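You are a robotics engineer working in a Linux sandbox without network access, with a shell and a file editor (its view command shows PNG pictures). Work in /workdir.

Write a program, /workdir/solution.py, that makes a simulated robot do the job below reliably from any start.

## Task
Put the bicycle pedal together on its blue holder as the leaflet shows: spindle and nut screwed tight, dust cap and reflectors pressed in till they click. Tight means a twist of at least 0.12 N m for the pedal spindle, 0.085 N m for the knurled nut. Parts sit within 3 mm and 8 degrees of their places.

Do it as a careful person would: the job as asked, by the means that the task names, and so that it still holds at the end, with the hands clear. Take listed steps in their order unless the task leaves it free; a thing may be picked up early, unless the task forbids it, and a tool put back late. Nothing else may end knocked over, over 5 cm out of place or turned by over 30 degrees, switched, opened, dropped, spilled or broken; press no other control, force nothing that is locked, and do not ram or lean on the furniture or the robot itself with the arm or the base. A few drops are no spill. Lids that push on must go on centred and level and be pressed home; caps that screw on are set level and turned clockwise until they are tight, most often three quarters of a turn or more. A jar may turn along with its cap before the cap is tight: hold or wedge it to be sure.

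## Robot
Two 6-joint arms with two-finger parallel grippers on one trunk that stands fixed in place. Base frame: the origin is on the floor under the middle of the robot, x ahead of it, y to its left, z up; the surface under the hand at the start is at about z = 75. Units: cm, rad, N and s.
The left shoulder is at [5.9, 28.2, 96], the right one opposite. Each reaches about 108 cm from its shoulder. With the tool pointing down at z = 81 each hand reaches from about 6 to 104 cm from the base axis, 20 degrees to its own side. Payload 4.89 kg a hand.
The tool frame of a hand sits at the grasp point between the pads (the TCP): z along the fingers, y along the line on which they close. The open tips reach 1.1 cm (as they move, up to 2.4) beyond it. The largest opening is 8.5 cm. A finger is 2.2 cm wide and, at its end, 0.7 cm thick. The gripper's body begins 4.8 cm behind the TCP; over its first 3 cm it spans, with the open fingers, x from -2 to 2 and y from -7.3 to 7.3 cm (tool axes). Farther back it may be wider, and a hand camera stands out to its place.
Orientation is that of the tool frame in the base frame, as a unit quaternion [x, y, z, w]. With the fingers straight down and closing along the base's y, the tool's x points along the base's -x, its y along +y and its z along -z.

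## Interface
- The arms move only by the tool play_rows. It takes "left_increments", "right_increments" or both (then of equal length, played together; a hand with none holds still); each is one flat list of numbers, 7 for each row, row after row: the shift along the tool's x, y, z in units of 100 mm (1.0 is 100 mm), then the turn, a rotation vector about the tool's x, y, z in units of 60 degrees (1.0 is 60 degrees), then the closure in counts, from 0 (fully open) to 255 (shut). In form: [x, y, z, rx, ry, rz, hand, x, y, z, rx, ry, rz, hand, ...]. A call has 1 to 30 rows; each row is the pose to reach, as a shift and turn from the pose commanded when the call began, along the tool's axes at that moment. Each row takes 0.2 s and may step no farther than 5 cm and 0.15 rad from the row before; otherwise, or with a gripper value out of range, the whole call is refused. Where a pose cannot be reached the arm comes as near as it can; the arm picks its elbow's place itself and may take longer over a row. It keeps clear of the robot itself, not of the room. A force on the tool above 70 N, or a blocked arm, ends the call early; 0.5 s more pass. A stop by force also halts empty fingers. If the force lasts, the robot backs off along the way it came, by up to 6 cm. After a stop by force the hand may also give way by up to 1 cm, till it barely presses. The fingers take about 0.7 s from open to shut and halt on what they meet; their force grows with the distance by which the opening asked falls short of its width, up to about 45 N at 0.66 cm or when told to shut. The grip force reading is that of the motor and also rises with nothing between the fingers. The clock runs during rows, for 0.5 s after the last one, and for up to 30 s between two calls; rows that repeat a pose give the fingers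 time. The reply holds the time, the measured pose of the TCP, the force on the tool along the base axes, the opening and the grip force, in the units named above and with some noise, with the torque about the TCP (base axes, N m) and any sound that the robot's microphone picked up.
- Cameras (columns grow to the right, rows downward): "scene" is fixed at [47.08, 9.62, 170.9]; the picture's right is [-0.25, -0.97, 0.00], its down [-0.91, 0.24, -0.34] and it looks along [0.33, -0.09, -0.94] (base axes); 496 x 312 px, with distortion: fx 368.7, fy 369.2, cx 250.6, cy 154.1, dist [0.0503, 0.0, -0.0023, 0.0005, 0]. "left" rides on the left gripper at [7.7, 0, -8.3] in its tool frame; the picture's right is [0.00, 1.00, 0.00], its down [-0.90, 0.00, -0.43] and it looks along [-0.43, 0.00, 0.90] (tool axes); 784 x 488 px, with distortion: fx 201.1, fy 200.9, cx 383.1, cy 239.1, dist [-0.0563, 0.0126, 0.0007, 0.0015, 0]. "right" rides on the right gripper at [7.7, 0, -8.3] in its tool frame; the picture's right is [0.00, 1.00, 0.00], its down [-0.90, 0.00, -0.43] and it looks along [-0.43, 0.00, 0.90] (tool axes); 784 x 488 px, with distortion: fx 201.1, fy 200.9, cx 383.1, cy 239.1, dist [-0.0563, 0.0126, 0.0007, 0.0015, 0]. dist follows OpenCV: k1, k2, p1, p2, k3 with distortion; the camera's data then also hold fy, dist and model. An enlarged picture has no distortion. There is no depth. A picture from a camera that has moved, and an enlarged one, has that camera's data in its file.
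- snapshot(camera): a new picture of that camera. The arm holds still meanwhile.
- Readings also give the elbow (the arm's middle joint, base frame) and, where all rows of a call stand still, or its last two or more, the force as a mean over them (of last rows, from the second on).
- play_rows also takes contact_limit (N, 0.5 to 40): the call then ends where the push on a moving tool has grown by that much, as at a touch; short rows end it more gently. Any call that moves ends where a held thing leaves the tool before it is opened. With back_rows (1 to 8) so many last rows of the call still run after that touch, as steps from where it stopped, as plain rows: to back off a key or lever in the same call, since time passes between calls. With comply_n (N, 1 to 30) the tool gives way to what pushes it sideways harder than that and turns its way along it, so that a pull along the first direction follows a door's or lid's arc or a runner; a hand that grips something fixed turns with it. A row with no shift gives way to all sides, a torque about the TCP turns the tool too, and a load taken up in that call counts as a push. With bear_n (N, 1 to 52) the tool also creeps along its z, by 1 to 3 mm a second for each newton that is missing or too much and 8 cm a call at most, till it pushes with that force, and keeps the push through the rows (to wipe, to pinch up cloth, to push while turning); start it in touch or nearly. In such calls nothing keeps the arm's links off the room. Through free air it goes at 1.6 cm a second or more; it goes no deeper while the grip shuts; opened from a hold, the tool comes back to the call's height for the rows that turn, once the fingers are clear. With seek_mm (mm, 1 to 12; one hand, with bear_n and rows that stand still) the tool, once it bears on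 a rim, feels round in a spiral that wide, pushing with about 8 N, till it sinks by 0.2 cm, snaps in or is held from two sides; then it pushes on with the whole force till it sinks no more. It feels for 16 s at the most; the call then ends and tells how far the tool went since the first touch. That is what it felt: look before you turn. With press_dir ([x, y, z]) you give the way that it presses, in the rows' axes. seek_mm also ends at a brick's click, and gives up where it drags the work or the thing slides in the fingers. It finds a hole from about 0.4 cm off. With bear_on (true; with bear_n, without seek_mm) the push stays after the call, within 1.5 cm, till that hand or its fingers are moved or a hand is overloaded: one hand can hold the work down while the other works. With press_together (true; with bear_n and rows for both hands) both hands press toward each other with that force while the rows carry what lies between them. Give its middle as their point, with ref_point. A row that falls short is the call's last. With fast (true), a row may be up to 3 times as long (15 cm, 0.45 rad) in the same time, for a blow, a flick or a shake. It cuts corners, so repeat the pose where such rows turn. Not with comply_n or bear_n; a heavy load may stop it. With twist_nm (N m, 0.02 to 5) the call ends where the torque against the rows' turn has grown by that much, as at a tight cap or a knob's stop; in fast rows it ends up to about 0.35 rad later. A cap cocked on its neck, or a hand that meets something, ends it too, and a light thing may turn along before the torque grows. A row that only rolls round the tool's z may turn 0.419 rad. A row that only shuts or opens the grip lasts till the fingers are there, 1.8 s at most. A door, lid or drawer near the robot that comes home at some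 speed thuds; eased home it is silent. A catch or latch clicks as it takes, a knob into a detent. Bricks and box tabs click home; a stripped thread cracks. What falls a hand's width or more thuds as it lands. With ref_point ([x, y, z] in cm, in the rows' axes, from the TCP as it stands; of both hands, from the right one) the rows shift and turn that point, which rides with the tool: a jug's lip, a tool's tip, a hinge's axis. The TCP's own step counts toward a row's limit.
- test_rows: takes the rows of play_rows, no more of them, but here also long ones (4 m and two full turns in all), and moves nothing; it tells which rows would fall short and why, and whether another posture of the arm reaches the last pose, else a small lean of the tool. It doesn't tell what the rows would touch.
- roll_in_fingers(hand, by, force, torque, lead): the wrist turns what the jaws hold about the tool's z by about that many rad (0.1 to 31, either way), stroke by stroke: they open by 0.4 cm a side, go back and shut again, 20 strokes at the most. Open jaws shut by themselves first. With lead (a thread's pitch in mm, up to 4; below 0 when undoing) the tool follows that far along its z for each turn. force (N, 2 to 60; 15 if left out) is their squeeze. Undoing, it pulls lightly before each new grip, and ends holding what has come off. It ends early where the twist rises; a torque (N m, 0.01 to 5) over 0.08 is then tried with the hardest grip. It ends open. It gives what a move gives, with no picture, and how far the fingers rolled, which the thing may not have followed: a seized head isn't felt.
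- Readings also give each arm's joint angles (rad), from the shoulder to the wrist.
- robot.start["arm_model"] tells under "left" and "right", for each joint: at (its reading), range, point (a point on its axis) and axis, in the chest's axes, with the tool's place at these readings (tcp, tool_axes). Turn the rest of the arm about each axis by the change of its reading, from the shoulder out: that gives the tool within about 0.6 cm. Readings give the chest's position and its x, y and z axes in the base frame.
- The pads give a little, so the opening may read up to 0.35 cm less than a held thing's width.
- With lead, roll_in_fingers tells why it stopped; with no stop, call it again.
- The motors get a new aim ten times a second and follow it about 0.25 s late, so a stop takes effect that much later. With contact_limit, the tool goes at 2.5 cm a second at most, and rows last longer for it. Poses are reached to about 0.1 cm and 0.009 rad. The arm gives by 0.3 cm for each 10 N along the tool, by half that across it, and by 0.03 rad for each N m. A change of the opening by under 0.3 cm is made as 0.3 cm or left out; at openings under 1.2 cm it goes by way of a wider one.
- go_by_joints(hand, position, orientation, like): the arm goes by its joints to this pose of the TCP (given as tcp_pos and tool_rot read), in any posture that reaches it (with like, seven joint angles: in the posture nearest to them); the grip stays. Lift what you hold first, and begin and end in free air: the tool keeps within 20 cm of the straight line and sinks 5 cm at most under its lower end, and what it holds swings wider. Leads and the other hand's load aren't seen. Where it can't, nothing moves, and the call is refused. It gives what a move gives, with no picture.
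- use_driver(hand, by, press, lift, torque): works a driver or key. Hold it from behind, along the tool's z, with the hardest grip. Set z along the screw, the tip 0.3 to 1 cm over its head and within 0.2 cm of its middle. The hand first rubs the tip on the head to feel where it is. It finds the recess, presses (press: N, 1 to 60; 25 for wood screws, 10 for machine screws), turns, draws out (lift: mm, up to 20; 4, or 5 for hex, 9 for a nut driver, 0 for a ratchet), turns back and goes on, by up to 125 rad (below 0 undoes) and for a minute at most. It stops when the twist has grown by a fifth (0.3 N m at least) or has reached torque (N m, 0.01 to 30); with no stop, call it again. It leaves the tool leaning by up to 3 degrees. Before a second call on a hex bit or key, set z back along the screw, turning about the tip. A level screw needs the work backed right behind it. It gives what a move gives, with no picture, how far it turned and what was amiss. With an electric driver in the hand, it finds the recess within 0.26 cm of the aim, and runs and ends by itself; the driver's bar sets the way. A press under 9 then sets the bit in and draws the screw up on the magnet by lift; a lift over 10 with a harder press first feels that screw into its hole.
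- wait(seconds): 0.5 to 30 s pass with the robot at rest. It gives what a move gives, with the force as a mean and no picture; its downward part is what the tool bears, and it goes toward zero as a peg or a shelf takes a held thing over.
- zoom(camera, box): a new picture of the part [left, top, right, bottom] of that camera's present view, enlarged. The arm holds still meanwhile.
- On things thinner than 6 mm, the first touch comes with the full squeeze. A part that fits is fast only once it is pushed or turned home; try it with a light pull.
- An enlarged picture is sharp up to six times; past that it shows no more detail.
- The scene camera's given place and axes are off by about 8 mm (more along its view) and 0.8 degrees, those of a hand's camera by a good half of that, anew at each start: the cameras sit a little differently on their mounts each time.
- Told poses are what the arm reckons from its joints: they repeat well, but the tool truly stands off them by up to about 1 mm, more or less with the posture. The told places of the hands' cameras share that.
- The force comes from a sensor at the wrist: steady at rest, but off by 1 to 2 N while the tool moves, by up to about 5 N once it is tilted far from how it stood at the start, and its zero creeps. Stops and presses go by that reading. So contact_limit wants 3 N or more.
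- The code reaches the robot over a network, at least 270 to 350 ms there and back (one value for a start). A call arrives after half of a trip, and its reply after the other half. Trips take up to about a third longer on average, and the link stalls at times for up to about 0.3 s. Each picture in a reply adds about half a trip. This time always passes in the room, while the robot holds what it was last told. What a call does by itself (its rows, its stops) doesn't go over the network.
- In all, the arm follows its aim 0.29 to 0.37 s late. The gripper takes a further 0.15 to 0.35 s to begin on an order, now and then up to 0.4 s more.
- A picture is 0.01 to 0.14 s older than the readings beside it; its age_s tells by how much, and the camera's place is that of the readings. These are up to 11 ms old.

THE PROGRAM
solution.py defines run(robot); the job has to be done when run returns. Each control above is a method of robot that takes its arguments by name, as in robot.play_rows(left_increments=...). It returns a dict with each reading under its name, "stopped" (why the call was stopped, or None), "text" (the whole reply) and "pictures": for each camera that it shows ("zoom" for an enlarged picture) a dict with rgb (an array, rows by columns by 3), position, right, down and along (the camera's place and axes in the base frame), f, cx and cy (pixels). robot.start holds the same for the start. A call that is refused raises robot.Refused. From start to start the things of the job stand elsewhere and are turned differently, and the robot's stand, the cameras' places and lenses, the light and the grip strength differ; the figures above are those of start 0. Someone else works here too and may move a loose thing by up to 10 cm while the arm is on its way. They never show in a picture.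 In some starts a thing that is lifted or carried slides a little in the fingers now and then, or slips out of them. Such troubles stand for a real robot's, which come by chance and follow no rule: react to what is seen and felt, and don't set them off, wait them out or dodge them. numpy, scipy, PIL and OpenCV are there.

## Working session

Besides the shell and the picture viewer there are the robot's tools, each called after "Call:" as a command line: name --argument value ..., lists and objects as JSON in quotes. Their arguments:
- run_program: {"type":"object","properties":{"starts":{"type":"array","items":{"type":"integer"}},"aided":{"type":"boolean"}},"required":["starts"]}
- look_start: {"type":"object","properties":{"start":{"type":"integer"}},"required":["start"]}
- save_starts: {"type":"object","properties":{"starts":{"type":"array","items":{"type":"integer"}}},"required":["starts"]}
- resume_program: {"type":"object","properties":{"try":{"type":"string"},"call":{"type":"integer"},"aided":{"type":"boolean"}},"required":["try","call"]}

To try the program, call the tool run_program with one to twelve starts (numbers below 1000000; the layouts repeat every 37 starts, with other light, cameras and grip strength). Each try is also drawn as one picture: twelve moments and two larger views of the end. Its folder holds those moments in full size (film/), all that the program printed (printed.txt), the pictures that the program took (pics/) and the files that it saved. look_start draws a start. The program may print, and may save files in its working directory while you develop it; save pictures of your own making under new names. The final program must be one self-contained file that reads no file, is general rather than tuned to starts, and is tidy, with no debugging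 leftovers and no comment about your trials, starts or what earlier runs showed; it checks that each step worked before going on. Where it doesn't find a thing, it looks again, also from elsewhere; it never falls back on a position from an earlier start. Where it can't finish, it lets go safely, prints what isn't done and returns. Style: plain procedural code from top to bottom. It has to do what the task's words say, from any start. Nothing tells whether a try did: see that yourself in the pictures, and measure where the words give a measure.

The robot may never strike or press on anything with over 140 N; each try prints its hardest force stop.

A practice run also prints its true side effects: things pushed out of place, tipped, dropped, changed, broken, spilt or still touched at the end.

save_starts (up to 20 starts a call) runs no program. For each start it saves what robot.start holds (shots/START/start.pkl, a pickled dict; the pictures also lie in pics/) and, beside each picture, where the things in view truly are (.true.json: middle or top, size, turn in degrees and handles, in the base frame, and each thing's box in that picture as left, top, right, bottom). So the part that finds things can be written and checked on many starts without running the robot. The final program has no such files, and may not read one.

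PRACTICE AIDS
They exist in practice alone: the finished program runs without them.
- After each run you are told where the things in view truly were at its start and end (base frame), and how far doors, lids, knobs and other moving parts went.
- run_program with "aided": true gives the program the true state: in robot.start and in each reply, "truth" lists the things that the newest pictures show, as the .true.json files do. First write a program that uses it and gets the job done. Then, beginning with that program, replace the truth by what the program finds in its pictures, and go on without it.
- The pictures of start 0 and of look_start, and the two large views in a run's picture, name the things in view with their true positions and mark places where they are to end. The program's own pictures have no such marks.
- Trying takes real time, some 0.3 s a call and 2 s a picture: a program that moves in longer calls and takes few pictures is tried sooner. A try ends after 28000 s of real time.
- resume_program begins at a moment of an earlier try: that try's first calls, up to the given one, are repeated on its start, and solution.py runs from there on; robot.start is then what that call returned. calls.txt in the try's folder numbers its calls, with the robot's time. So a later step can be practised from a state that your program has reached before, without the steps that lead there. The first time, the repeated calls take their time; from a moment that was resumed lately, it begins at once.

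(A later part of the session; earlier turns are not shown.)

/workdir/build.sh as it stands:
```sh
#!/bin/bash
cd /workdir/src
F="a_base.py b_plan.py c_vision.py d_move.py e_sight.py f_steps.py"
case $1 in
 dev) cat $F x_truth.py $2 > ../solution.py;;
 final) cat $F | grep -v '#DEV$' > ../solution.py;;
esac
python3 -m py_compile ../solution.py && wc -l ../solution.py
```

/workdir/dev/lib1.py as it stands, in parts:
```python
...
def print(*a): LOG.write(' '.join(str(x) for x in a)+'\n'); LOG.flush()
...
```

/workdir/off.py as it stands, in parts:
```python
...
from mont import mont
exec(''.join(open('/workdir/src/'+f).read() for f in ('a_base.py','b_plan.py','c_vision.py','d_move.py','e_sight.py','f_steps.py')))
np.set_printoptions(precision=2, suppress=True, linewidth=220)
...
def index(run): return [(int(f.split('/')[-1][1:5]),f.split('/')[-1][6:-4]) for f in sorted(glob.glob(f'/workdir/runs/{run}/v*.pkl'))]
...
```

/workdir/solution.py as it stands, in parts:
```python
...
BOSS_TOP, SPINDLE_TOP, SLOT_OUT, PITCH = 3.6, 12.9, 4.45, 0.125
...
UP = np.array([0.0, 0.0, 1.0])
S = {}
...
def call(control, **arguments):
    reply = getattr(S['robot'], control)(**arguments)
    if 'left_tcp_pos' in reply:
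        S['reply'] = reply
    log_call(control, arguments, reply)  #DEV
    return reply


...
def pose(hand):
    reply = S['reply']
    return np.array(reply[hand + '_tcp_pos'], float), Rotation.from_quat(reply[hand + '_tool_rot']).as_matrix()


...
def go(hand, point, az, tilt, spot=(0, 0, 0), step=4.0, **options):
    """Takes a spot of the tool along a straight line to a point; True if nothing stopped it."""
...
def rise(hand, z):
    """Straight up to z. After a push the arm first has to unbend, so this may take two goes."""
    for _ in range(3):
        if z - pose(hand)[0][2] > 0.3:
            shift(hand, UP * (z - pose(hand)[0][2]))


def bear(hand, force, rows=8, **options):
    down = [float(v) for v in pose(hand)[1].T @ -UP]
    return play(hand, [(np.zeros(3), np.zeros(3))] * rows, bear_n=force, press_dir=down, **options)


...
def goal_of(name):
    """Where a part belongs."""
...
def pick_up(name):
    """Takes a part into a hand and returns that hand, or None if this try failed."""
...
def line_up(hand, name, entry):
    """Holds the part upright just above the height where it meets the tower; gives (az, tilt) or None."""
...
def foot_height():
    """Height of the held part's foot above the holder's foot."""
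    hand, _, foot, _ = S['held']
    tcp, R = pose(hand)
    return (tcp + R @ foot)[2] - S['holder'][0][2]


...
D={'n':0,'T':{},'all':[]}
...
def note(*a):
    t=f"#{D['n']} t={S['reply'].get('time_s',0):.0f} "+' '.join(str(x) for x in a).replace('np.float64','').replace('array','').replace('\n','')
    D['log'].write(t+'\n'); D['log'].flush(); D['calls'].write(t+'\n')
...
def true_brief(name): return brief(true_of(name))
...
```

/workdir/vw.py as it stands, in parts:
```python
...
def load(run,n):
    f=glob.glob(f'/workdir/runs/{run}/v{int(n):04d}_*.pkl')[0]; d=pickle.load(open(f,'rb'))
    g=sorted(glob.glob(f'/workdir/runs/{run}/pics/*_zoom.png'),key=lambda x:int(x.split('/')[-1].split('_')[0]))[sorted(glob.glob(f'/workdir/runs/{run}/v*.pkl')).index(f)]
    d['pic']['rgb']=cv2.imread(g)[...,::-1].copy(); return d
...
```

```bash
cd /workdir/runs; grep -A40 "===== seal" 024_start7/moves.txt | cut -c1-230 | head -48
```

```text
#133 t=283 ===== seal ring
#133 t=283 plan seal ('left', (0.0), 25, ([0. , 0. , 0.2]), ([0. , 0. , 1.9]), 3.5) [77.83 30.89 77.13]
#134 t=285.6 l n=4  p=[83.52  8.89 92.67] az=2.9 tilt=29.5 F=[0.1, 0.7, 0.3] M=[-0.07, 0.06, -0.07] w=3.24 g=0.0 
#135 t=287.9 l n=6  p=[76.93 30.86 92.7 ] az=0.0 tilt=25.2 F=[0.4, 0.4, 1.0] M=[-0.03, 0.12, -0.01] w=3.52 g=0.1 
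#136 t=289.9 l n=5  p=[77.04 30.87 81.71] az=0.0 tilt=25.1 F=[0.2, 0.9, 0.6] M=[-0.09, 0.07, -0.05] w=3.52 g=0.0 
#137 t=290 sight seal l 0.87 err (([-0.01, -0.  , -0.08]), 0, (0.0)) 
#138 t=291.7 l n=1  p=[77.23 31.04 80.8 ] az=0.2 tilt=24.8 F=[-0.1, 0.7, 0.6] M=[-0.08, 0.04, -0.04] w=3.52 g=0.2 
#139 t=293.5 l n=4 {'contact_limit': 6} p=[77.26 30.95 79.01] az=-0.4 tilt=25.1 F=[0.0, 0.5, 0.6] M=[-0.05, 0.04, -0.03] w=3.52 g=0.0 
#140 t=294 sight seal l 0.88 err (([-0.09,  0.01, -0.08]), 0, (0.0)) 
#141 t=296.0 l n=1  p=[77.23 30.95 79.03] az=-0.4 tilt=25.1 F=[-0.2, 0.5, 0.7] M=[-0.06, 0.02, -0.02] w=2.28 g=31.2 
#142 t=297.9 l n=5  p=[77.19 31.07 92.7 ] az=-0.4 tilt=25.1 F=[0.0, 0.7, 0.4] M=[-0.08, 0.04, -0.07] w=2.28 g=31.2 
#143 t=300.1 l n=6  p=[83.13  8.97 92.76] az=0.2 tilt=25.2 F=[-0.1, 0.9, 0.9] M=[-0.11, 0.07, -0.05] w=2.28 g=30.8 
#144 t=300 held seal 0.73 [-0.06 -0.04  0.03] true slide (([-0.03, -0.06, -0.06]), 1, (0.0)) 
#145 t=300 tower left 0.89 [83.88  8.88 76.09] -0.1 holder:[83.9, 8.9, 78.0] z76.2 y-90 t0
#146 t=302.6 l n=2  p=[82.93  8.93 91.35] az=0.2 tilt=25.2 F=[0.0, 0.4, 0.4] M=[-0.03, 0.03, -0.02] w=2.28 g=31.6 
#147 t=308.0 l n=23 {'contact_limit': 8} p=[83.03  8.95 83.87] az=-0.2 tilt=25.1 F=[0.8, 0.7, 1.7] M=[-0.09, 0.0, -0.05] w=2.28 g=30.8 ["stopped in row 23 (left hand): the force on the tool changed by as much as was asked; the com
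#148 t=309.5 l n=3 {'bear_n': 10} p=[83.02  8.94 83.85] az=-0.2 tilt=25.5 F=[1.0, 3.5, 9.0] M=[-0.03, -0.09, -0.01] w=2.28 g=30.4 
#148 t=310 set seal (0, 0) foot 5.86 enough 5.1499999999999995 [1.  3.5 9. ]
#149 t=310.8 l n=2 {'contact_limit': 12} p=[83.06  8.95 83.87] az=-0.2 tilt=24.8 F=[2.1, 2.1, 2.6] M=[-0.02, -0.05, -0.01] w=2.28 g=30.8 
#150 t=312.3 l n=4 {'contact_limit': 8} p=[83.08  8.96 83.84] az=-0.1 tilt=24.7 F=[1.9, 1.3, 1.6] M=[-0.07, -0.01, -0.04] w=2.28 g=31.7 ["stopped in row 3 (left hand): the force on the tool changed by as much as was asked; the com
#151 t=313.9 l n=3 {'bear_n': 10} p=[83.08  8.95 83.82] az=0.1 tilt=25.0 F=[1.2, 3.5, 9.7] M=[-0.01, -0.07, -0.03] w=2.28 g=30.3 
#151 t=314 set seal ((0.12), 0) foot 5.82 enough 5.1499999999999995 [1.2 3.5 9.7]
#152 t=315.2 l n=2 {'contact_limit': 12} p=[83.04  8.95 83.83] az=0.0 tilt=25.2 F=[10.9, 1.7, 2.4] M=[-0.05, -0.15, -0.04] w=2.28 g=30.5 
#153 t=316.8 l n=4 {'contact_limit': 8} p=[83.02  8.94 83.83] az=0.3 tilt=25.4 F=[5.8, 1.1, 1.8] M=[-0.08, -0.01, -0.04] w=2.28 g=30.7 ["stopped in row 4 (left hand): the force on the tool changed by as much as was asked; the comm
#154 t=318.3 l n=3 {'bear_n': 10} p=[83.    8.94 83.83] az=-0.2 tilt=25.7 F=[9.9, 2.5, 8.8] M=[-0.07, -0.23, -0.03] w=2.28 g=30.9 
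#154 t=318 set seal ((-0.12), 0) foot 5.84 enough 5.1499999999999995 [9.9 2.5 8.8]
#155 t=319.7 l n=2 {'contact_limit': 12} p=[83.04  8.94 83.86] az=-0.1 tilt=24.5 F=[3.1, 2.2, 5.3] M=[0.02, -0.03, 0.0] w=2.28 g=30.4 
#156 t=321.2 l n=4 {'contact_limit': 8} p=[83.04  8.93 83.85] az=0.6 tilt=25.0 F=[2.8, 2.9, 1.2] M=[-0.02, -0.03, -0.03] w=2.28 g=30.7 ["stopped in row 4 (left hand): the force on the tool changed by as much as was asked; the comm
#157 t=322.7 l n=3 {'bear_n': 10} p=[83.04  8.94 83.84] az=0.3 tilt=25.0 F=[0.7, 3.4, 9.4] M=[-0.01, -0.1, -0.01] w=2.28 g=31.4 
#157 t=323 set seal ((0.25), 0) foot 5.84 enough 5.1499999999999995 [0.7 3.4 9.4]
#158 t=324.4 l n=2 {'contact_limit': 12} p=[83.01  8.93 83.84] az=0.4 tilt=25.4 F=[1.3, 1.3, 1.3] M=[-0.05, 0.0, -0.03] w=2.28 g=31.0 ["stopped in row 2 (left hand): the force on the tool changed by as much as was asked; the comma
#159 t=325.9 l n=4 {'contact_limit': 8} p=[83.01  8.94 83.83] az=0.4 tilt=25.4 F=[1.4, 0.8, 1.9] M=[-0.1, 0.0, -0.05] w=2.28 g=31.0 ["stopped in row 4 (left hand): the force on the tool changed by as much as was asked; the command
#160 t=327.5 l n=3 {'bear_n': 10} p=[83.05  8.94 83.79] az=0.0 tilt=25.7 F=[0.5, 3.0, 9.2] M=[0.0, -0.12, -0.01] w=2.28 g=31.3 
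#160 t=328 set seal ((-0.25), 0) foot 5.8 enough 5.1499999999999995 [0.5 3.  9.2]
#161 t=328.9 l n=2 {'contact_limit': 12} p=[83.07  8.96 83.8 ] az=-0.0 tilt=25.1 F=[6.8, -1.8, 2.3] M=[-0.15, -0.13, -0.1] w=2.28 g=30.9 
#162 t=330.4 l n=4 {'contact_limit': 8} p=[83.04  9.01 83.81] az=-0.2 tilt=25.1 F=[2.2, -0.9, 1.2] M=[-0.11, -0.03, -0.06] w=2.28 g=30.2 ["stopped in row 3 (left hand): the force on the tool changed by as much as was asked; the co
#163 t=331.9 l n=3 {'bear_n': 10} p=[83.03  9.01 83.8 ] az=-0.2 tilt=25.4 F=[2.7, 0.6, 10.4] M=[-0.08, -0.14, -0.04] w=2.28 g=31.2 
#163 t=332 set seal ((0.0), 0.15) foot 5.81 enough 5.1499999999999995 [ 2.7  0.6 10.4]
#164 t=333.3 l n=2 {'contact_limit': 12} p=[83.04  8.96 83.81] az=0.6 tilt=24.8 F=[5.8, 4.3, 4.0] M=[0.01, -0.16, 0.01] w=2.28 g=30.9 
#165 t=334.9 l n=4 {'contact_limit': 8} p=[83.01  8.93 83.74] az=0.5 tilt=24.6 F=[1.5, 1.1, 0.8] M=[-0.02, 0.06, -0.03] w=2.28 g=31.0 ["stopped in row 4 (left hand): the force on the tool changed by as much as was asked; the comma
#166 t=336.5 l n=3 {'bear_n': 10} p=[82.96  8.9  83.78] az=0.1 tilt=24.9 F=[0.4, 3.5, 10.0] M=[0.02, -0.07, -0.01] w=2.28 g=30.6 
```

```bash
cd /workdir; cat > resume.py <<'EOF'
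# usage: resume.py RUN N [extra.py]  -> builds solution.py that continues from step-start state N of RUN
import sys,pickle,base64,subprocess,glob,re
run,n=sys.argv[1],int(sys.argv[2])
f=f'/workdir/runs/{run}/s{n:04d}.pkl'
st=pickle.load(open(f,'rb'))
name=[l for l in open(f'/workdir/runs/{run}/log.txt') if l.startswith(f'#{n} ') and '=====' in l][-1].split('===== ')[1].strip()
src=f'''
import base64
def resumed(steps):
    S.update(pickle.loads(base64.b64decode({base64.b64encode(pickle.dumps(st))!r})))
    D['n']={n}
    steps=steps[[s[0] for s in steps].index({name!r}):]
    return D.get('then',list)(steps)
'''
extra=open('/workdir/src/'+sys.argv[3]).read() if len(sys.argv)>3 else ''
open('/workdir/src/z_tmp.py','w').write(src+extra+"\nD['steps']=resumed\n")
subprocess.run(['/workdir/build.sh','dev','z_tmp.py'])
print(name)
EOF
cat > src/z_seek.py <<'EOF'
def seek_test():
    hand=pick_up('seal'); stance=line_up(hand,'seal',SPINDLE_TOP)
    goal=np.r_[goal_of('seal')[0][:2],S['holder'][0][2]]
    foot=S['held'][2]
    go(hand,goal+UP*6.6,*stance,foot,step=0.4,contact_limit=8)
    for k,(dx,dy) in enumerate(((0,0),(0.15,0),(-0.15,0),(0,0.15),(0,-0.15),(0.15,-0.15),(-0.15,-0.15),(0.22,0),(0,0))):
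        pt=goal+[dx,dy,0]
        for _ in range(2): go(hand,pt+UP*6.4,*stance,foot,step=0.4)
        p,R=pose(hand); a=p+R@foot-goal
        go(hand,pt+UP*5.3,*stance,foot,step=0.1,contact_limit=3)
        p,R=pose(hand); b=p+R@foot-goal
        if foot_height()>5.5:
            r=bear(hand,8,rows=2,seek_mm=3)
            note(r['text'][:400])
        p,R=pose(hand); c=p+R@foot-goal
        note('TEST',dx,dy,a,b,c,S['reply'][hand+'_force'])
        rise(hand,pose(hand)[0][2]+6.6-foot_height())
        go(hand,goal+UP*6.6,*stance,foot,step=0.4)
        call('snapshot',camera=hand); note('  truth',true_brief('seal'),true_brief('holder'),pose(hand)[0]+pose(hand)[1]@foot)
D['then']=lambda steps:[('seek',seek_test)]
EOF
python3 resume.py 024_start7 133 z_seek.py
```

```text
Traceback (most recent call last):
  File "/workdir/resume.py", line 5, in <module>
    st=pickle.load(open(f,'rb'))
                   ~~~~^^^^^^^^
FileNotFoundError: [Errno 2] No such file or directory: '/workdir/runs/024_start7/s0133.pkl'
```

Call:
resume_program --try "024_start7" --call 133 --aided true

```text
start 7: the program ran to its end; ended at 721 s after 222 calls; force stops 0; side effects: none; picture: runs/026_start7/film.png
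truly, at the start (base frame, cm): seal ring middle [78.0, 31.0, 77.4], turned -90.0 degrees; large bearing middle [87.0, 38.0, 77.4], turned -90.0 degrees; spacer sleeve middle [92.2, 12.4, 78.7], turned 166.0 degrees; pedal body middle [96.1, -10.9, 79.2], turned 46.0 degrees; small bearing middle [78.0, -4.0, 77.4], turned -90.0 degrees; pedal spindle middle [87.0, 24.0, 82.0], turned -90.0 degrees; knurled nut middle [78.0, -12.0, 77.2], turned -90.0 degrees; dust cap middle [72.8, -13.4, 77.2], turned 50.0 degrees; pedal reflector middle [87.5, -21.0, 79.1], turned -90.0 degrees; pedal reflector middle [92.5, -21.0, 79.1], turned -90.0 degrees; pedal holder middle [84.0, 9.0, 78.0], turned -90.0 degrees; pedal project board middle [84.0, 9.0, 76.7], turned -90.0 degrees
truly, at the end (base frame, cm): seal ring middle [82.5, 15.6, 77.3], turned -90.0 degrees; large bearing middle [85.4, 20.2, 76.6], turned -90.0 degrees; spacer sleeve middle [90.3, 11.5, 78.7], turned -161.0 degrees; pedal body middle [93.5, -6.6, 79.2], turned 52.0 degrees; small bearing middle [80.1, 0.8, 76.6], turned -89.0 degrees; pedal spindle middle [83.9, 8.9, 83.9], turned -53.0 degrees; knurled nut middle [82.4, 0.3, 76.6], turned -90.0 degrees; dust cap middle [74.4, -13.6, 77.2], turned -50.0 degrees; pedal reflector middle [89.9, -15.4, 77.0], turned -67.0 degrees; pedal reflector middle [88.1, -7.9, 78.7], turned -86.0 degrees
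The pedal is assembled.
```

```bash
cd /workdir/runs; ls 024_start7 | tr '\n' ' '; echo; ls 025_start37 | head -30 | tr '\n' ' '; grep "=====" 024_start7/log.txt; ls -d 02[6-9]*
```

```text
calls.txt film film.png log.txt moves.txt pics printed.txt solution.py v0003_overlook.pkl v0005_overlook.pkl v0007_overlook.pkl v0009_gauge.pkl v0011_gauge.pkl v0015_gauge.pkl v0017_gauge.pkl v0019_gauge.pkl v0021_gauge.pkl v0024_overlook.pkl v0026_overlook.pkl v0028_gauge.pkl v0030_gauge.pkl v0032_gauge.pkl v0034_gauge.pkl v0036_gauge.pkl v0038_gauge.pkl v0042_sight.pkl v0045_sight.pkl v0049_sight_held.pkl v0050_sight_tower.pkl v0056_on_tower.pkl v0060_sight_tower.pkl v0107_sight_tower.pkl v0108_sight_hexagon.pkl v0137_sight.pkl v0140_sight.pkl v0144_sight_held.pkl v0145_sight_tower.pkl v0170_sight_held.pkl v0171_sight_tower.pkl v0195_sight_held.pkl v0196_sight_tower.pkl v0221_sight_held.pkl v0222_sight_tower.pkl v0236_on_tower.pkl v0239_sight_tower.pkl v0240_on_tower.pkl v0242_overlook.pkl v0244_overlook.pkl v0246_overlook.pkl v0248_overlook.pkl v0251_overlook.pkl v0254_overlook.pkl v0256_overlook.pkl v0258_overlook.pkl v0261_overlook.pkl v0264_overlook.pkl v0266_overlook.pkl v0268_overlook.pkl v0271_overlook.pkl v0274_overlook.pkl v0276_overlook.pkl v0278_overlook.pkl v0281_overlook.pkl 
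calls.txt film film.png log.txt moves.txt pics printed.txt s0000.pkl s0041.pkl solution.py v0003_overlook.pkl v0005_overlook.pkl v0007_overlook.pkl v0009_gauge.pkl v0011_gauge.pkl v0015_gauge.pkl v0017_gauge.pkl v0019_gauge.pkl v0021_gauge.pkl v0024_overlook.pkl v0026_overlook.pkl v0028_gauge.pkl v0030_gauge.pkl v0034_gauge.pkl v0036_gauge.pkl v0038_gauge.pkl v0040_gauge.pkl v0044_sight.pkl v0047_sight.pkl v0054_overlook.pkl #0 t=0 ===== finding the parts
#39 t=74 ===== spindle
#133 t=283 ===== seal ring
026_start7
```

```bash
cd /workdir; cat > resume.py <<'EOF'
# usage: resume.py RUN N [extra.py] [vN]  -> builds solution.py that continues from step-start state N of RUN
import sys,pickle,base64,subprocess,glob,re
run,n=sys.argv[1],int(sys.argv[2])
if len(sys.argv)>4: st=pickle.load(open(glob.glob(f'/workdir/runs/{run}/v{int(sys.argv[4]):04d}_*.pkl')[0],'rb'))['state']
else: st=pickle.load(open(f'/workdir/runs/{run}/s{n:04d}.pkl','rb'))
name=[l for l in open(f'/workdir/runs/{run}/log.txt') if l.startswith(f'#{n} ') and '=====' in l][-1].split('===== ')[1].strip()
src=f'''
import base64
def resumed(steps):
    S.update(pickle.loads(base64.b64decode({base64.b64encode(pickle.dumps(st))!r})))
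    D['n']={n}
    steps=steps[[s[0] for s in steps].index({name!r}):]
    return D.get('then',list)(steps)
'''
extra=open('/workdir/src/'+sys.argv[3]).read() if len(sys.argv)>3 and sys.argv[3]!='-' else ''
open('/workdir/src/z_tmp.py','w').write(src+extra+"\nD['steps']=resumed\n")
subprocess.run(['/workdir/build.sh','dev','z_tmp.py'])
print(name,list(st))
EOF
sed -i "s/^def seek_test():/def seek_test():\n    mark_home('spindle'); S.setdefault('tint',{})/" src/z_seek.py
python3 resume.py 024_start7 133 z_seek.py 108
```

```text
1593 ../solution.py
seal ring ['holder', 'loose', 'fitted', 'held', 'slots', 'gap', 'mount', 'board', 'fixtures']
```

Call:
resume_program --try "024_start7" --call 133 --aided true

```text
start 7: the program ran to its end; ended at 442 s after 80 calls; force stops 0; side effects: pd seal is still touched; picture: runs/027_start7/film.png
truly, at the start (base frame, cm): seal ring middle [78.0, 31.0, 77.4], turned -90.0 degrees; large bearing middle [87.0, 38.0, 77.4], turned -90.0 degrees; spacer sleeve middle [92.2, 12.4, 78.7], turned 166.0 degrees; pedal body middle [96.1, -10.9, 79.2], turned 46.0 degrees; small bearing middle [78.0, -4.0, 77.4], turned -90.0 degrees; pedal spindle middle [87.0, 24.0, 82.0], turned -90.0 degrees; knurled nut middle [78.0, -12.0, 77.2], turned -90.0 degrees; dust cap middle [72.8, -13.4, 77.2], turned 50.0 degrees; pedal reflector middle [87.5, -21.0, 79.1], turned -90.0 degrees; pedal reflector middle [92.5, -21.0, 79.1], turned -90.0 degrees; pedal holder middle [84.0, 9.0, 78.0], turned -90.0 degrees; pedal project board middle [84.0, 9.0, 76.7], turned -90.0 degrees
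truly, at the end (base frame, cm): seal ring middle [45.1, 47.8, 98.2], turned -90.0 degrees; large bearing middle [87.0, 38.0, 77.4], turned -90.0 degrees; spacer sleeve middle [92.2, 12.4, 78.7], turned 166.0 degrees; pedal body middle [96.1, -10.9, 79.2], turned 46.0 degrees; small bearing middle [78.0, -4.0, 77.4], turned -90.0 degrees; pedal spindle middle [83.9, 8.9, 83.9], turned -53.0 degrees; knurled nut middle [78.0, -12.0, 77.2], turned -90.0 degrees; dust cap middle [72.8, -13.4, 77.2], turned 50.0 degrees; pedal reflector middle [87.5, -21.0, 79.1], turned -90.0 degrees; pedal reflector middle [92.5, -21.0, 79.1], turned -90.0 degrees
The pedal is assembled.
```

```bash
cd /workdir/runs; cut -c1-260 027_start7/log.txt
```

```text
#133 t=284 ===== seek
#133 t=284 plan seal ('left', (0.0), 25, ([0. , 0. , 0.2]), ([0. , 0. , 1.9]), 3.5) [77.83 30.89 77.13]
#137 t=291 sight seal l 0.87 err (([-0.02, -0.  , -0.09]), 0, (0.0)) 
#140 t=295 sight seal l 0.87 err (([-0.09, -0.01, -0.09]), 0, (0.0)) 
#144 t=302 held seal 0.75 [-0.07 -0.04  0.03] true slide (([-0.02, -0.1 , -0.04]), 1, (-0.0)) 
#145 t=302 tower left 0.83 [83.86  8.87 76.11] -0.1 holder:[83.9, 8.9, 78.0] z76.2 y-90 t0
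#151 t=321    text ['the left tool went since the first touch: [0.16, 0.07, -1.12]', 'stopped in row 2 (left hand): it sank and bears again, or is held from two sides; the commanded pose is now the measured one']
#151 t=321 time_s: 320.8left_tcp_pos: [83.16, 8.97, 82.8]left_tool_rot: [-0.004, 0.974, -0.002, 0.227]left_force: [0.7, 0.3, 2.0]left_mean force: [1.96, 1.45, 7.34]left_moment: [-0.04, 0.1, -0.03]left_grip_width: 2.28left_grasp_force: 30.7left_joint angles: [0
#151 t=321 TEST 0 0 [0.   0.   6.37] [ 0.02 -0.01  5.94] [0.28 0.06 4.79] [0.7, 0.3, 2.0]
#154 t=323   truth seal:[83.7, 8.9, 83.0] z82.8 y-90 t1 holder:[83.9, 8.9, 78.0] z76.2 y-90 t0 [83.89  8.86 82.7 ]
#158 t=340    text ['the left tool went since the first touch: [0.02, 0.08, -0.01]', 'stopped in row 2 (left hand): it sank and bears again, or is held from two sides; the commanded pose is now the measured one']
#158 t=340 time_s: 339.9left_tcp_pos: [83.16, 8.99, 82.79]left_tool_rot: [-0.001, 0.974, -0.005, 0.225]left_force: [0.1, -0.6, 1.4]left_mean force: [-0.18, 1.1, 7.6]left_moment: [-0.12, 0.03, -0.05]left_grip_width: 2.28left_grasp_force: 30.9left_joint angles: 
#158 t=340 TEST 0.15 0 [ 0.14 -0.    6.48] [0.21 0.04 5.71] [0.27 0.06 4.78] [0.1, -0.6, 1.4]
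#161 t=342   truth seal:[83.7, 8.9, 83.0] z82.8 y-90 t1 holder:[83.9, 8.9, 78.0] z76.2 y-90 t0 [83.84  8.85 82.71]
#165 t=355    text ['the left tool went since the first touch: [0.23, 0.01, -1.4]', 'stopped in row 2 (left hand): it sank and bears again, or is held from two sides; the commanded pose is now the measured one']
#165 t=355 time_s: 354.6left_tcp_pos: [83.16, 8.98, 82.81]left_tool_rot: [-0.005, 0.977, 0.001, 0.212]left_force: [0.1, 0.6, 1.9]left_mean force: [3.01, 0.94, 7.1]left_moment: [-0.08, 0.06, -0.04]left_grip_width: 2.28left_grasp_force: 30.6left_joint angles: [0
#165 t=355 TEST -0.15 0 [0.02 0.06 6.47] [0.02 0.05 6.46] [0.22 0.08 4.78] [0.1, 0.6, 1.9]
#168 t=357   truth seal:[83.7, 8.9, 83.1] z82.9 y-90 t1 holder:[83.9, 8.9, 78.0] z76.2 y-90 t0 [83.91  8.79 82.79]
#172 t=368    text ['the left tool went since the first touch: [0.18, -0.11, -1.14]', 'stopped in row 2 (left hand): it sank and bears again, or is held from two sides; the commanded pose is now the measured one']
#172 t=368 time_s: 367.6left_tcp_pos: [83.12, 8.94, 82.79]left_tool_rot: [0.003, 0.976, -0.001, 0.218]left_force: [0.1, 0.8, 2.0]left_mean force: [2.63, -0.25, 6.7]left_moment: [-0.09, 0.09, -0.04]left_grip_width: 2.28left_grasp_force: 30.7left_joint angles: [
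#172 t=368 TEST 0 0.15 [0.02 0.14 6.41] [0.05 0.16 6.19] [0.2  0.02 4.77] [0.1, 0.8, 2.0]
#175 t=370   truth seal:[83.6, 8.9, 83.1] z82.9 y-90 t0 holder:[83.9, 8.9, 78.0] z76.2 y-90 t0 [83.87  8.86 82.78]
#179 t=380    text ['the left tool went since the first touch: [0.15, 0.15, -1.15]', 'stopped in row 2 (left hand): it sank and bears again, or is held from two sides; the commanded pose is now the measured one']
#179 t=380 time_s: 380.5left_tcp_pos: [83.15, 8.96, 82.8]left_tool_rot: [0.006, 0.976, -0.004, 0.216]left_force: [0.4, 0.8, 1.6]left_mean force: [2.31, 2.45, 6.3]left_moment: [-0.06, 0.04, -0.03]left_grip_width: 2.28left_grasp_force: 30.6left_joint angles: [0.
#179 t=380 TEST 0 -0.15 [ 0.05 -0.09  6.38] [ 0.04 -0.1   6.32] [0.23 0.03 4.77] [0.4, 0.8, 1.6]
#182 t=383   truth seal:[83.6, 8.8, 83.1] z82.9 y-91 t0 holder:[83.9, 8.9, 78.0] z76.2 y-90 t0 [83.83  8.84 82.69]
#186 t=393    text ['the left tool went since the first touch: [0.01, 0.11, -1.06]', 'stopped in row 2 (left hand): it sank and bears again, or is held from two sides; the commanded pose is now the measured one']
#186 t=393 time_s: 393.3left_tcp_pos: [83.14, 8.91, 82.79]left_tool_rot: [0.001, 0.975, 0.004, 0.222]left_force: [0.6, 1.1, 1.5]left_mean force: [0.1, 2.0, 6.74]left_moment: [-0.07, 0.08, -0.04]left_grip_width: 2.28left_grasp_force: 31.4left_joint angles: [0.2
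#186 t=393 TEST 0.15 -0.15 [ 0.17 -0.15  6.44] [ 0.18 -0.11  5.83] [0.24 0.02 4.77] [0.6, 1.1, 1.5]
#189 t=396   truth seal:[83.7, 8.9, 83.1] z82.9 y-90 t0 holder:[83.9, 8.9, 78.0] z76.2 y-90 t0 [83.9   8.87 82.77]
#193 t=406    text ['the left tool went since the first touch: [0.15, 0.02, -1.1]', 'stopped in row 2 (left hand): it sank and bears again, or is held from two sides; the commanded pose is now the measured one']
#193 t=406 time_s: 406.3left_tcp_pos: [83.08, 8.9, 82.77]left_tool_rot: [-0.006, 0.974, 0.001, 0.225]left_force: [1.4, 1.1, 2.1]left_mean force: [1.84, 1.79, 6.46]left_moment: [-0.09, 0.08, -0.04]left_grip_width: 2.28left_grasp_force: 30.3left_joint angles: [0
#193 t=406 TEST -0.15 -0.15 [-0.01 -0.05  6.52] [-0.01 -0.05  6.49] [0.19 0.   4.76] [1.4, 1.1, 2.1]
#196 t=409   truth seal:[83.7, 8.9, 83.0] z82.8 y-90 t1 holder:[83.9, 8.9, 78.0] z76.2 y-90 t0 [83.87  8.89 82.66]
#200 t=420    text ['the left tool went since the first touch: [0.05, 0.01, 0.01]', 'stopped in row 2 (left hand): it sank and bears again, or is held from two sides; the commanded pose is now the measured one']
#200 t=420 time_s: 420.5left_tcp_pos: [83.23, 8.92, 82.8]left_tool_rot: [0.001, 0.976, 0.002, 0.217]left_force: [-0.1, 0.8, 1.2]left_mean force: [-0.67, 1.23, 7.92]left_moment: [-0.04, 0.09, -0.02]left_grip_width: 2.28left_grasp_force: 30.6left_joint angles: [
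#200 t=420 TEST 0.22 0 [ 0.21 -0.03  6.43] [ 0.21 -0.02  5.68] [0.31 0.02 4.77] [-0.1, 0.8, 1.2]
#203 t=423   truth seal:[83.7, 8.8, 83.2] z83.0 y-90 t0 holder:[83.9, 8.9, 78.0] z76.2 y-90 t0 [83.94  8.8  82.84]
#207 t=434    text ['the left tool went since the first touch: [0.14, 0.07, -1.09]', 'stopped in row 2 (left hand): it sank and bears again, or is held from two sides; the commanded pose is now the measured one']
#207 t=434 time_s: 433.8left_tcp_pos: [83.14, 8.97, 82.75]left_tool_rot: [0.002, 0.975, 0.0, 0.223]left_force: [0.0, 0.1, 2.5]left_mean force: [1.43, 0.08, 6.67]left_moment: [-0.07, 0.05, -0.04]left_grip_width: 2.28left_grasp_force: 30.8left_joint angles: [0.2
#207 t=434 TEST 0 0 [0.   0.07 6.35] [ 0.03 -0.02  5.9 ] [0.24 0.06 4.74] [0.0, 0.1, 2.5]
#210 t=436   truth seal:[83.6, 8.8, 83.1] z82.9 y-91 t1 holder:[83.9, 8.9, 78.0] z76.2 y-90 t0 [83.88  8.86 82.74]
#211 t=436    truth spindle:[83.9, 8.9, 83.9] z78.6 y-53 t0 | holder:[83.9, 8.9, 78.0] z76.2 y-90 t0
```

```bash
cd /workdir/runs; for p in spindle "large bearing" sleeve body "small bearing" nut cap reflector; do echo "== $p"; for r in 023_* 024_*; do grep -h "set $p" $r/log.txt | sed -E 's/.*foot ([0-9.]+) .*/\1/' | tr '\n' ',' ; echo -n " "; done; echo; done; grep -h "twisted in" 02[34]_*/log.txt | awk '{k=$5; v[k]=v[k]" "$NF} END{for(k in v) print k, v[k]}'
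```

```text
== spindle
3.19, 3.19, 3.26, 3.25, 3.16, 3.18, 3.22, 3.17, 3.2, 3.2, 3.18, 3.13, 3.14, 3.19, 3.21, 3.13, 3.22, 3.23, 3.2, 3.2, 
== large bearing
5.8, 5.77, 5.83,  5.75, 5.75, 5.77, 5.72, 5.7, 5.75, 5.74, 5.73, 5.68, 5.73, 5.76, 5.76, 5.8, 5.78,  5.79, 
== sleeve
6.04, 6.04, 6.09,  9.15,6.06, 6.03, 6.03, 12.39,12.36,10.44,6.06, 6.01, 6.05, 6.04, 6.0, 6.0, 6.0, 6.1, 5.97, 6.0, 6.05,  6.04, 
== body
5.29, 5.73,5.07, 5.29,   5.26, 5.27, 5.24, 5.31, 5.36, 5.18, 5.28, 5.23, 5.16, 5.19, 5.32, 5.34, 5.18,  5.31, 
== small bearing
12.72, 12.74, 12.77,   12.75, 12.77, 12.59, 12.73, 12.72, 12.71, 12.62, 12.7, 12.67, 12.62, 12.61, 12.75, 12.74,  12.79, 
== nut
12.67, 12.62, 12.69,   12.68, 12.7, 12.53, 12.58, 12.63, 12.61, 12.58, 12.5, 12.61, 12.56, 12.58, 12.63, 12.58,  12.61, 
== cap
11.61, 11.43, 11.6,   11.63, 11.41, 11.54, 11.58, 11.58, 11.52, 11.52,  11.5, 11.51,  11.49, 11.61,  11.48, 
== reflector
 7.44, 7.5,7.5,   7.48, 9.57,9.59,9.57,9.59,9.57,9.58,9.58,9.54,9.56,9.57,9.55,9.55,9.55,9.56,9.56,9.55,9.55,9.56,9.57,9.56,9.54,9.55,9.57,9.56,9.54,9.54,9.57,9.58,9.51,9.51,9.51,9.52,9.51,9.58,9.5,9.51,9.5,9.5,9.52,9.54,9.53,9.48,9.48,9.48,9.47,9.45,9.47,9.47,9.49,9.55,9.54,9.54,9.53,9.54,9.53,9.52,9.52,9.53,9.53,9.52,9.52,9.55,9.51,9.63,9.63,9.63,9.63,9.63,9.64,9.63,9.66,9.65,9.66,9.69,9.68,9.7,9.65,9.61,9.62,9.61,9.61,9.62,9.66,9.59,  7.73,7.94, 7.52,7.59, 10.51,7.61,7.5, 7.52,9.51,9.44,9.44,9.43,9.46,9.45,9.46,9.46,9.46,9.48,9.47,9.47,9.45,9.49,9.45,9.46,9.44,9.46,9.44,9.44,9.47,9.44,9.43,9.44,9.45,9.45,9.44,9.45,9.47,9.46,9.45,9.47,9.47,9.43,9.5,9.45,9.46,9.46,9.45,9.44,9.45,9.45,9.45,9.45,9.45,9.48,9.47,9.45,9.47,9.46,9.47,9.5,9.46,9.48,9.46,9.48,9.44,9.41,9.43,9.44,9.44,9.42,9.42,9.44,9.43,9.51,9.48,9.47,9.42,9.47,   7.46,7.44,  7.48,9.98,9.95,9.95,7.59, 7.48,7.49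,  7.48, 
spindle  3.17 3.19 3.24 3.23 3.13 3.16 3.2 3.15 3.18 3.18 3.18 3.12 3.1 3.17 3.2 3.09 3.2 3.21 3.18 3.17
small  12.21 12.17 12.29 11.27 12.15 11.18 12.29 11.89 12.46 11.15 12.27 12.2 11.56 11.96 12.36 12.34 12.38
nut  12.65 12.6 12.67 12.63 12.68 12.54 12.55 12.62 12.58 12.56 12.47 12.59 12.54 12.56 12.63 12.55 12.61
large  5.17 5.17 5.35 5.09 5.13 5.31 5.22 5.14 5.28 5.34 5.03 5.21 5.1 5.32 5.26 5.45 5.44 5.23
```

```bash
cd /workdir/runs; for r in 025_* 026_*; do grep -h "LANDED" $r/log.txt | python3 -c "
import sys,re,ast
for l in sys.stdin:
    m=re.match(r'#(\d+) t=\d+ LANDED (.*?) (\{.*|None)',l)
    t=ast.literal_eval(m[3])
    print('${r:4}',m[1],m[2],t and (t['centre'],t['foot_top_z'],t['yaw'],t['tilt']))
"; done | sort -k3,4 -s | awk '{print}' | cut -c1-110; grep -h LANDED 025_start37/log.txt | head -1
```

```text
start48 209 body ([84.5, -13.4, 77.6], [76.0, 79.3], 56.0, 90)
start37 230 body ([86.9, -7.3, 78.0], [75.8, 80.2], 62.0, 99)
start38 214 body ([87.5, -6.1, 78.0], [76.0, 80.1], 74.0, 82)
start50 230 body ([90.6, -9.3, 79.2], [76.2, 82.3], -152.0, 0)
start43 227 body ([91.0, -1.8, 78.9], [76.8, 80.9], 2.0, 90)
start7 214 body ([93.5, -6.6, 79.2], [76.2, 82.3], 52.0, 0)
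start40 223 body ([94.6, 7.5, 79.2], [76.2, 82.3], 47.0, 0)
start45 227 body ([94.9, 1.8, 77.6], [76.0, 79.3], -71.0, 90)
start41 228 body ([98.0, 3.8, 77.6], [75.9, 79.3], -22.0, 90)
start43 72 cap ([69.5, -23.8, 77.2], [76.2, 78.1], -42.0, 180)
start41 72 cap ([70.8, 11.0, 77.5], [76.0, 79.0], -86.0, 90)
start45 72 cap ([73.2, -15.5, 77.2], [76.2, 78.1], -58.0, 0)
start7 78 cap ([74.4, -13.6, 77.2], [76.2, 78.1], -50.0, 180)
start50 74 cap ([75.8, -8.9, 77.2], [76.2, 78.1], 54.0, 0)
start48 74 cap ([76.9, -32.3, 77.2], [76.2, 78.1], 93.0, 180)
start40 72 cap ([79.6, -10.4, 77.2], [76.2, 78.1], -38.0, 0)
start38 73 cap ([81.7, -0.7, 77.5], [75.7, 79.3], 34.0, 90)
start37 74 cap ([82.8, -6.1, 77.5], [76.0, 79.0], -177.0, 90)
start37 132 large bearing ([86.3, 24.9, 76.6], [76.2, 77.0], -90.0, 0)
start38 127 large bearing ([91.1, 28.2, 76.6], [76.2, 77.0], -90.0, 0)
start40 125 large bearing ([86.4, 27.4, 76.6], [76.2, 77.0], -91.0, 0)
start41 131 large bearing ([86.6, 27.8, 76.6], [76.2, 77.0], -90.0, 0)
start43 130 large bearing ([85.6, 5.6, 76.6], [76.2, 77.0], -91.0, 0)
start45 130 large bearing ([83.6, 12.6, 76.6], [76.2, 77.0], 40.0, 180)
start50 132 large bearing ([85.5, 6.8, 77.1], [76.1, 78.0], -80.0, 27)
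start7 137 large bearing ([85.4, 20.2, 76.6], [76.2, 77.0], -90.0, 0)
start45 150 nut ([79.1, -13.2, 76.6], [76.2, 77.1], 63.0, 180)
start37 152 nut ([79.4, -12.3, 76.6], [76.2, 77.1], -90.0, 0)
start43 150 nut ([81.4, -15.0, 76.6], [76.2, 77.1], -90.0, 0)
start50 152 nut ([81.5, -9.4, 77.1], [76.2, 77.9], -89.0, 35)
start41 151 nut ([81.7, -4.8, 76.6], [76.2, 77.1], -89.0, 0)
start40 145 nut ([82.2, -6.5, 76.6], [76.2, 77.1], 84.0, 180)
start48 131 nut ([82.4, -10.2, 77.1], [75.9, 78.3], -100.0, 90)
start7 156 nut ([82.4, 0.3, 76.6], [76.2, 77.1], -90.0, 0)
start38 146 nut ([84.6, -6.6, 76.6], [76.2, 77.1], -92.0, 0)
start37 93 reflector 1 ([88.4, -8.9, 76.5], [76.2, 76.8], -9.0, 90)
start40 91 reflector 1 ([81.9, -6.6, 77.0], [76.2, 77.8], -89.0, 90)
start41 92 reflector 1 ([90.3, -9.1, 76.5], [76.2, 76.8], 5.0, 90)
start43 91 reflector 1 ([85.1, -17.9, 78.7], [76.2, 81.2], -88.0, 0)
start45 91 reflector 1 ([88.3, -11.3, 76.5], [76.2, 76.8], 5.0, 90)
start48 93 reflector 1 ([92.7, -27.0, 76.5], [76.2, 76.8], 164.0, 90)
start50 93 reflector 1 ([86.0, -18.6, 76.5], [76.2, 76.8], -3.0, 90)
start7 98 reflector 1 ([89.9, -15.4, 77.0], [76.2, 77.8], -67.0, 90)
start37 190 reflector 2 ([84.5, -19.0, 76.5], [76.2, 76.8], -8.0, 90)
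start40 183 reflector 2 ([85.5, -13.5, 76.5], [76.2, 76.8], -177.0, 90)
start41 189 reflector 2 ([83.0, -15.4, 77.0], [76.2, 77.8], -89.0, 90)
start43 188 reflector 2 ([92.2, -25.7, 77.0], [76.2, 77.8], -93.0, 90)
start45 188 reflector 2 ([82.1, -9.5, 77.0], [76.2, 77.8], -96.0, 90)
start48 169 reflector 2 ([98.8, -26.8, 77.0], [76.2, 77.8], -88.0, 90)
start50 190 reflector 2 ([85.4, -18.5, 76.5], [76.2, 76.8], 27.0, 90)
start7 195 reflector 2 ([88.1, -7.9, 78.7], [76.2, 81.2], -86.0, 0)
start50 171 seal ([80.0, 13.6, 76.4], [76.2, 76.6], -88.0, 0)
start48 150 seal ([81.1, 9.0, 76.4], [76.2, 76.6], -88.0, 0)
start40 164 seal ([81.6, 20.9, 76.4], [76.2, 76.6], 54.0, 180)
start37 171 seal ([81.8, 11.9, 76.8], [76.1, 77.6], -69.0, 24)
start43 169 seal ([82.0, 3.0, 76.4], [76.2, 76.6], -89.0, 0)
start41 170 seal ([82.5, 13.5, 76.4], [76.2, 76.6], 82.0, 180)
start7 175 seal ([82.5, 15.6, 77.3], [77.1, 77.5], -90.0, 0)
start45 169 seal ([83.4, 6.7, 78.4], [78.2, 78.6], 84.0, 180)
start38 165 seal ([85.3, 23.5, 76.4], [76.2, 76.6], -89.0, 0)
start38 54 sleeve ([86.0, 20.9, 78.7], [76.2, 81.2], 144.0, 0)
start45 52 sleeve ([86.8, 12.2, 76.9], [75.9, 77.8], 35.0, 90)
start50 54 sleeve ([89.0, 4.3, 78.7], [76.2, 81.2], -46.0, 0)
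start43 53 sleeve ([89.5, -13.2, 76.9], [76.0, 77.7], -93.0, 90)
start7 59 sleeve ([90.3, 11.5, 78.7], [76.2, 81.2], -161.0, 0)
start37 54 sleeve ([93.3, 3.1, 76.9], [76.0, 77.7], 90.0, 90)
start40 52 sleeve ([94.7, 0.1, 76.9], [75.9, 77.8], -122.0, 90)
start48 55 sleeve ([94.9, -8.2, 78.7], [76.2, 81.2], -61.0, 0)
start37 113 small bearing ([79.8, -5.0, 76.6], [76.2, 77.0], -90.0, 0)
start38 108 small bearing ([86.6, 3.8, 78.6], [78.2, 79.0], -87.0, 0)
start41 112 small bearing ([74.1, -3.0, 76.6], [76.2, 77.0], -28.0, 180)
start43 110 small bearing ([82.0, -10.3, 78.6], [78.2, 79.0], -90.0, 0)
start45 111 small bearing ([80.0, -4.8, 76.6], [76.2, 77.0], -91.0, 0)
start48 112 small bearing ([80.1, -9.7, 76.6], [76.2, 77.0], -89.0, 0)
start50 112 small bearing ([80.0, -9.7, 76.6], [76.2, 77.0], -91.0, 0)
start7 118 small bearing ([80.1, 0.8, 76.6], [76.2, 77.0], -89.0, 0)
start50 210 spindle ([80.5, 7.9, 77.0], [75.1, 78.9], 130.0, 94)
start40 203 spindle ([80.8, 18.3, 77.1], [75.5, 78.8], -13.0, 92)
start45 208 spindle ([83.1, 17.4, 77.0], [75.0, 79.0], -128.0, 95)
start37 210 spindle ([83.6, 16.6, 77.0], [75.1, 78.9], -173.0, 94)
start41 209 spindle ([85.5, 10.5, 82.3], [77.1, 87.6], -88.0, 0)
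start48 189 spindle ([86.1, 9.2, 81.4], [76.2, 86.7], -90.0, 0)
start43 208 spindle ([89.6, 5.7, 81.4], [76.2, 86.6], -68.0, 31)
start38 194 spindle ([90.0, 13.2, 83.4], [78.2, 88.7], -91.0, 0)
#54 t=116 LANDED sleeve {'name': 'spacer sleeve', 'centre': [93.3, 3.1, 76.9], 'size': [1.4, 1.3, 5.0], 'yaw': 90.0, 'tilt': 90, 'foot_top_z': [76.0, 77.7]}
```

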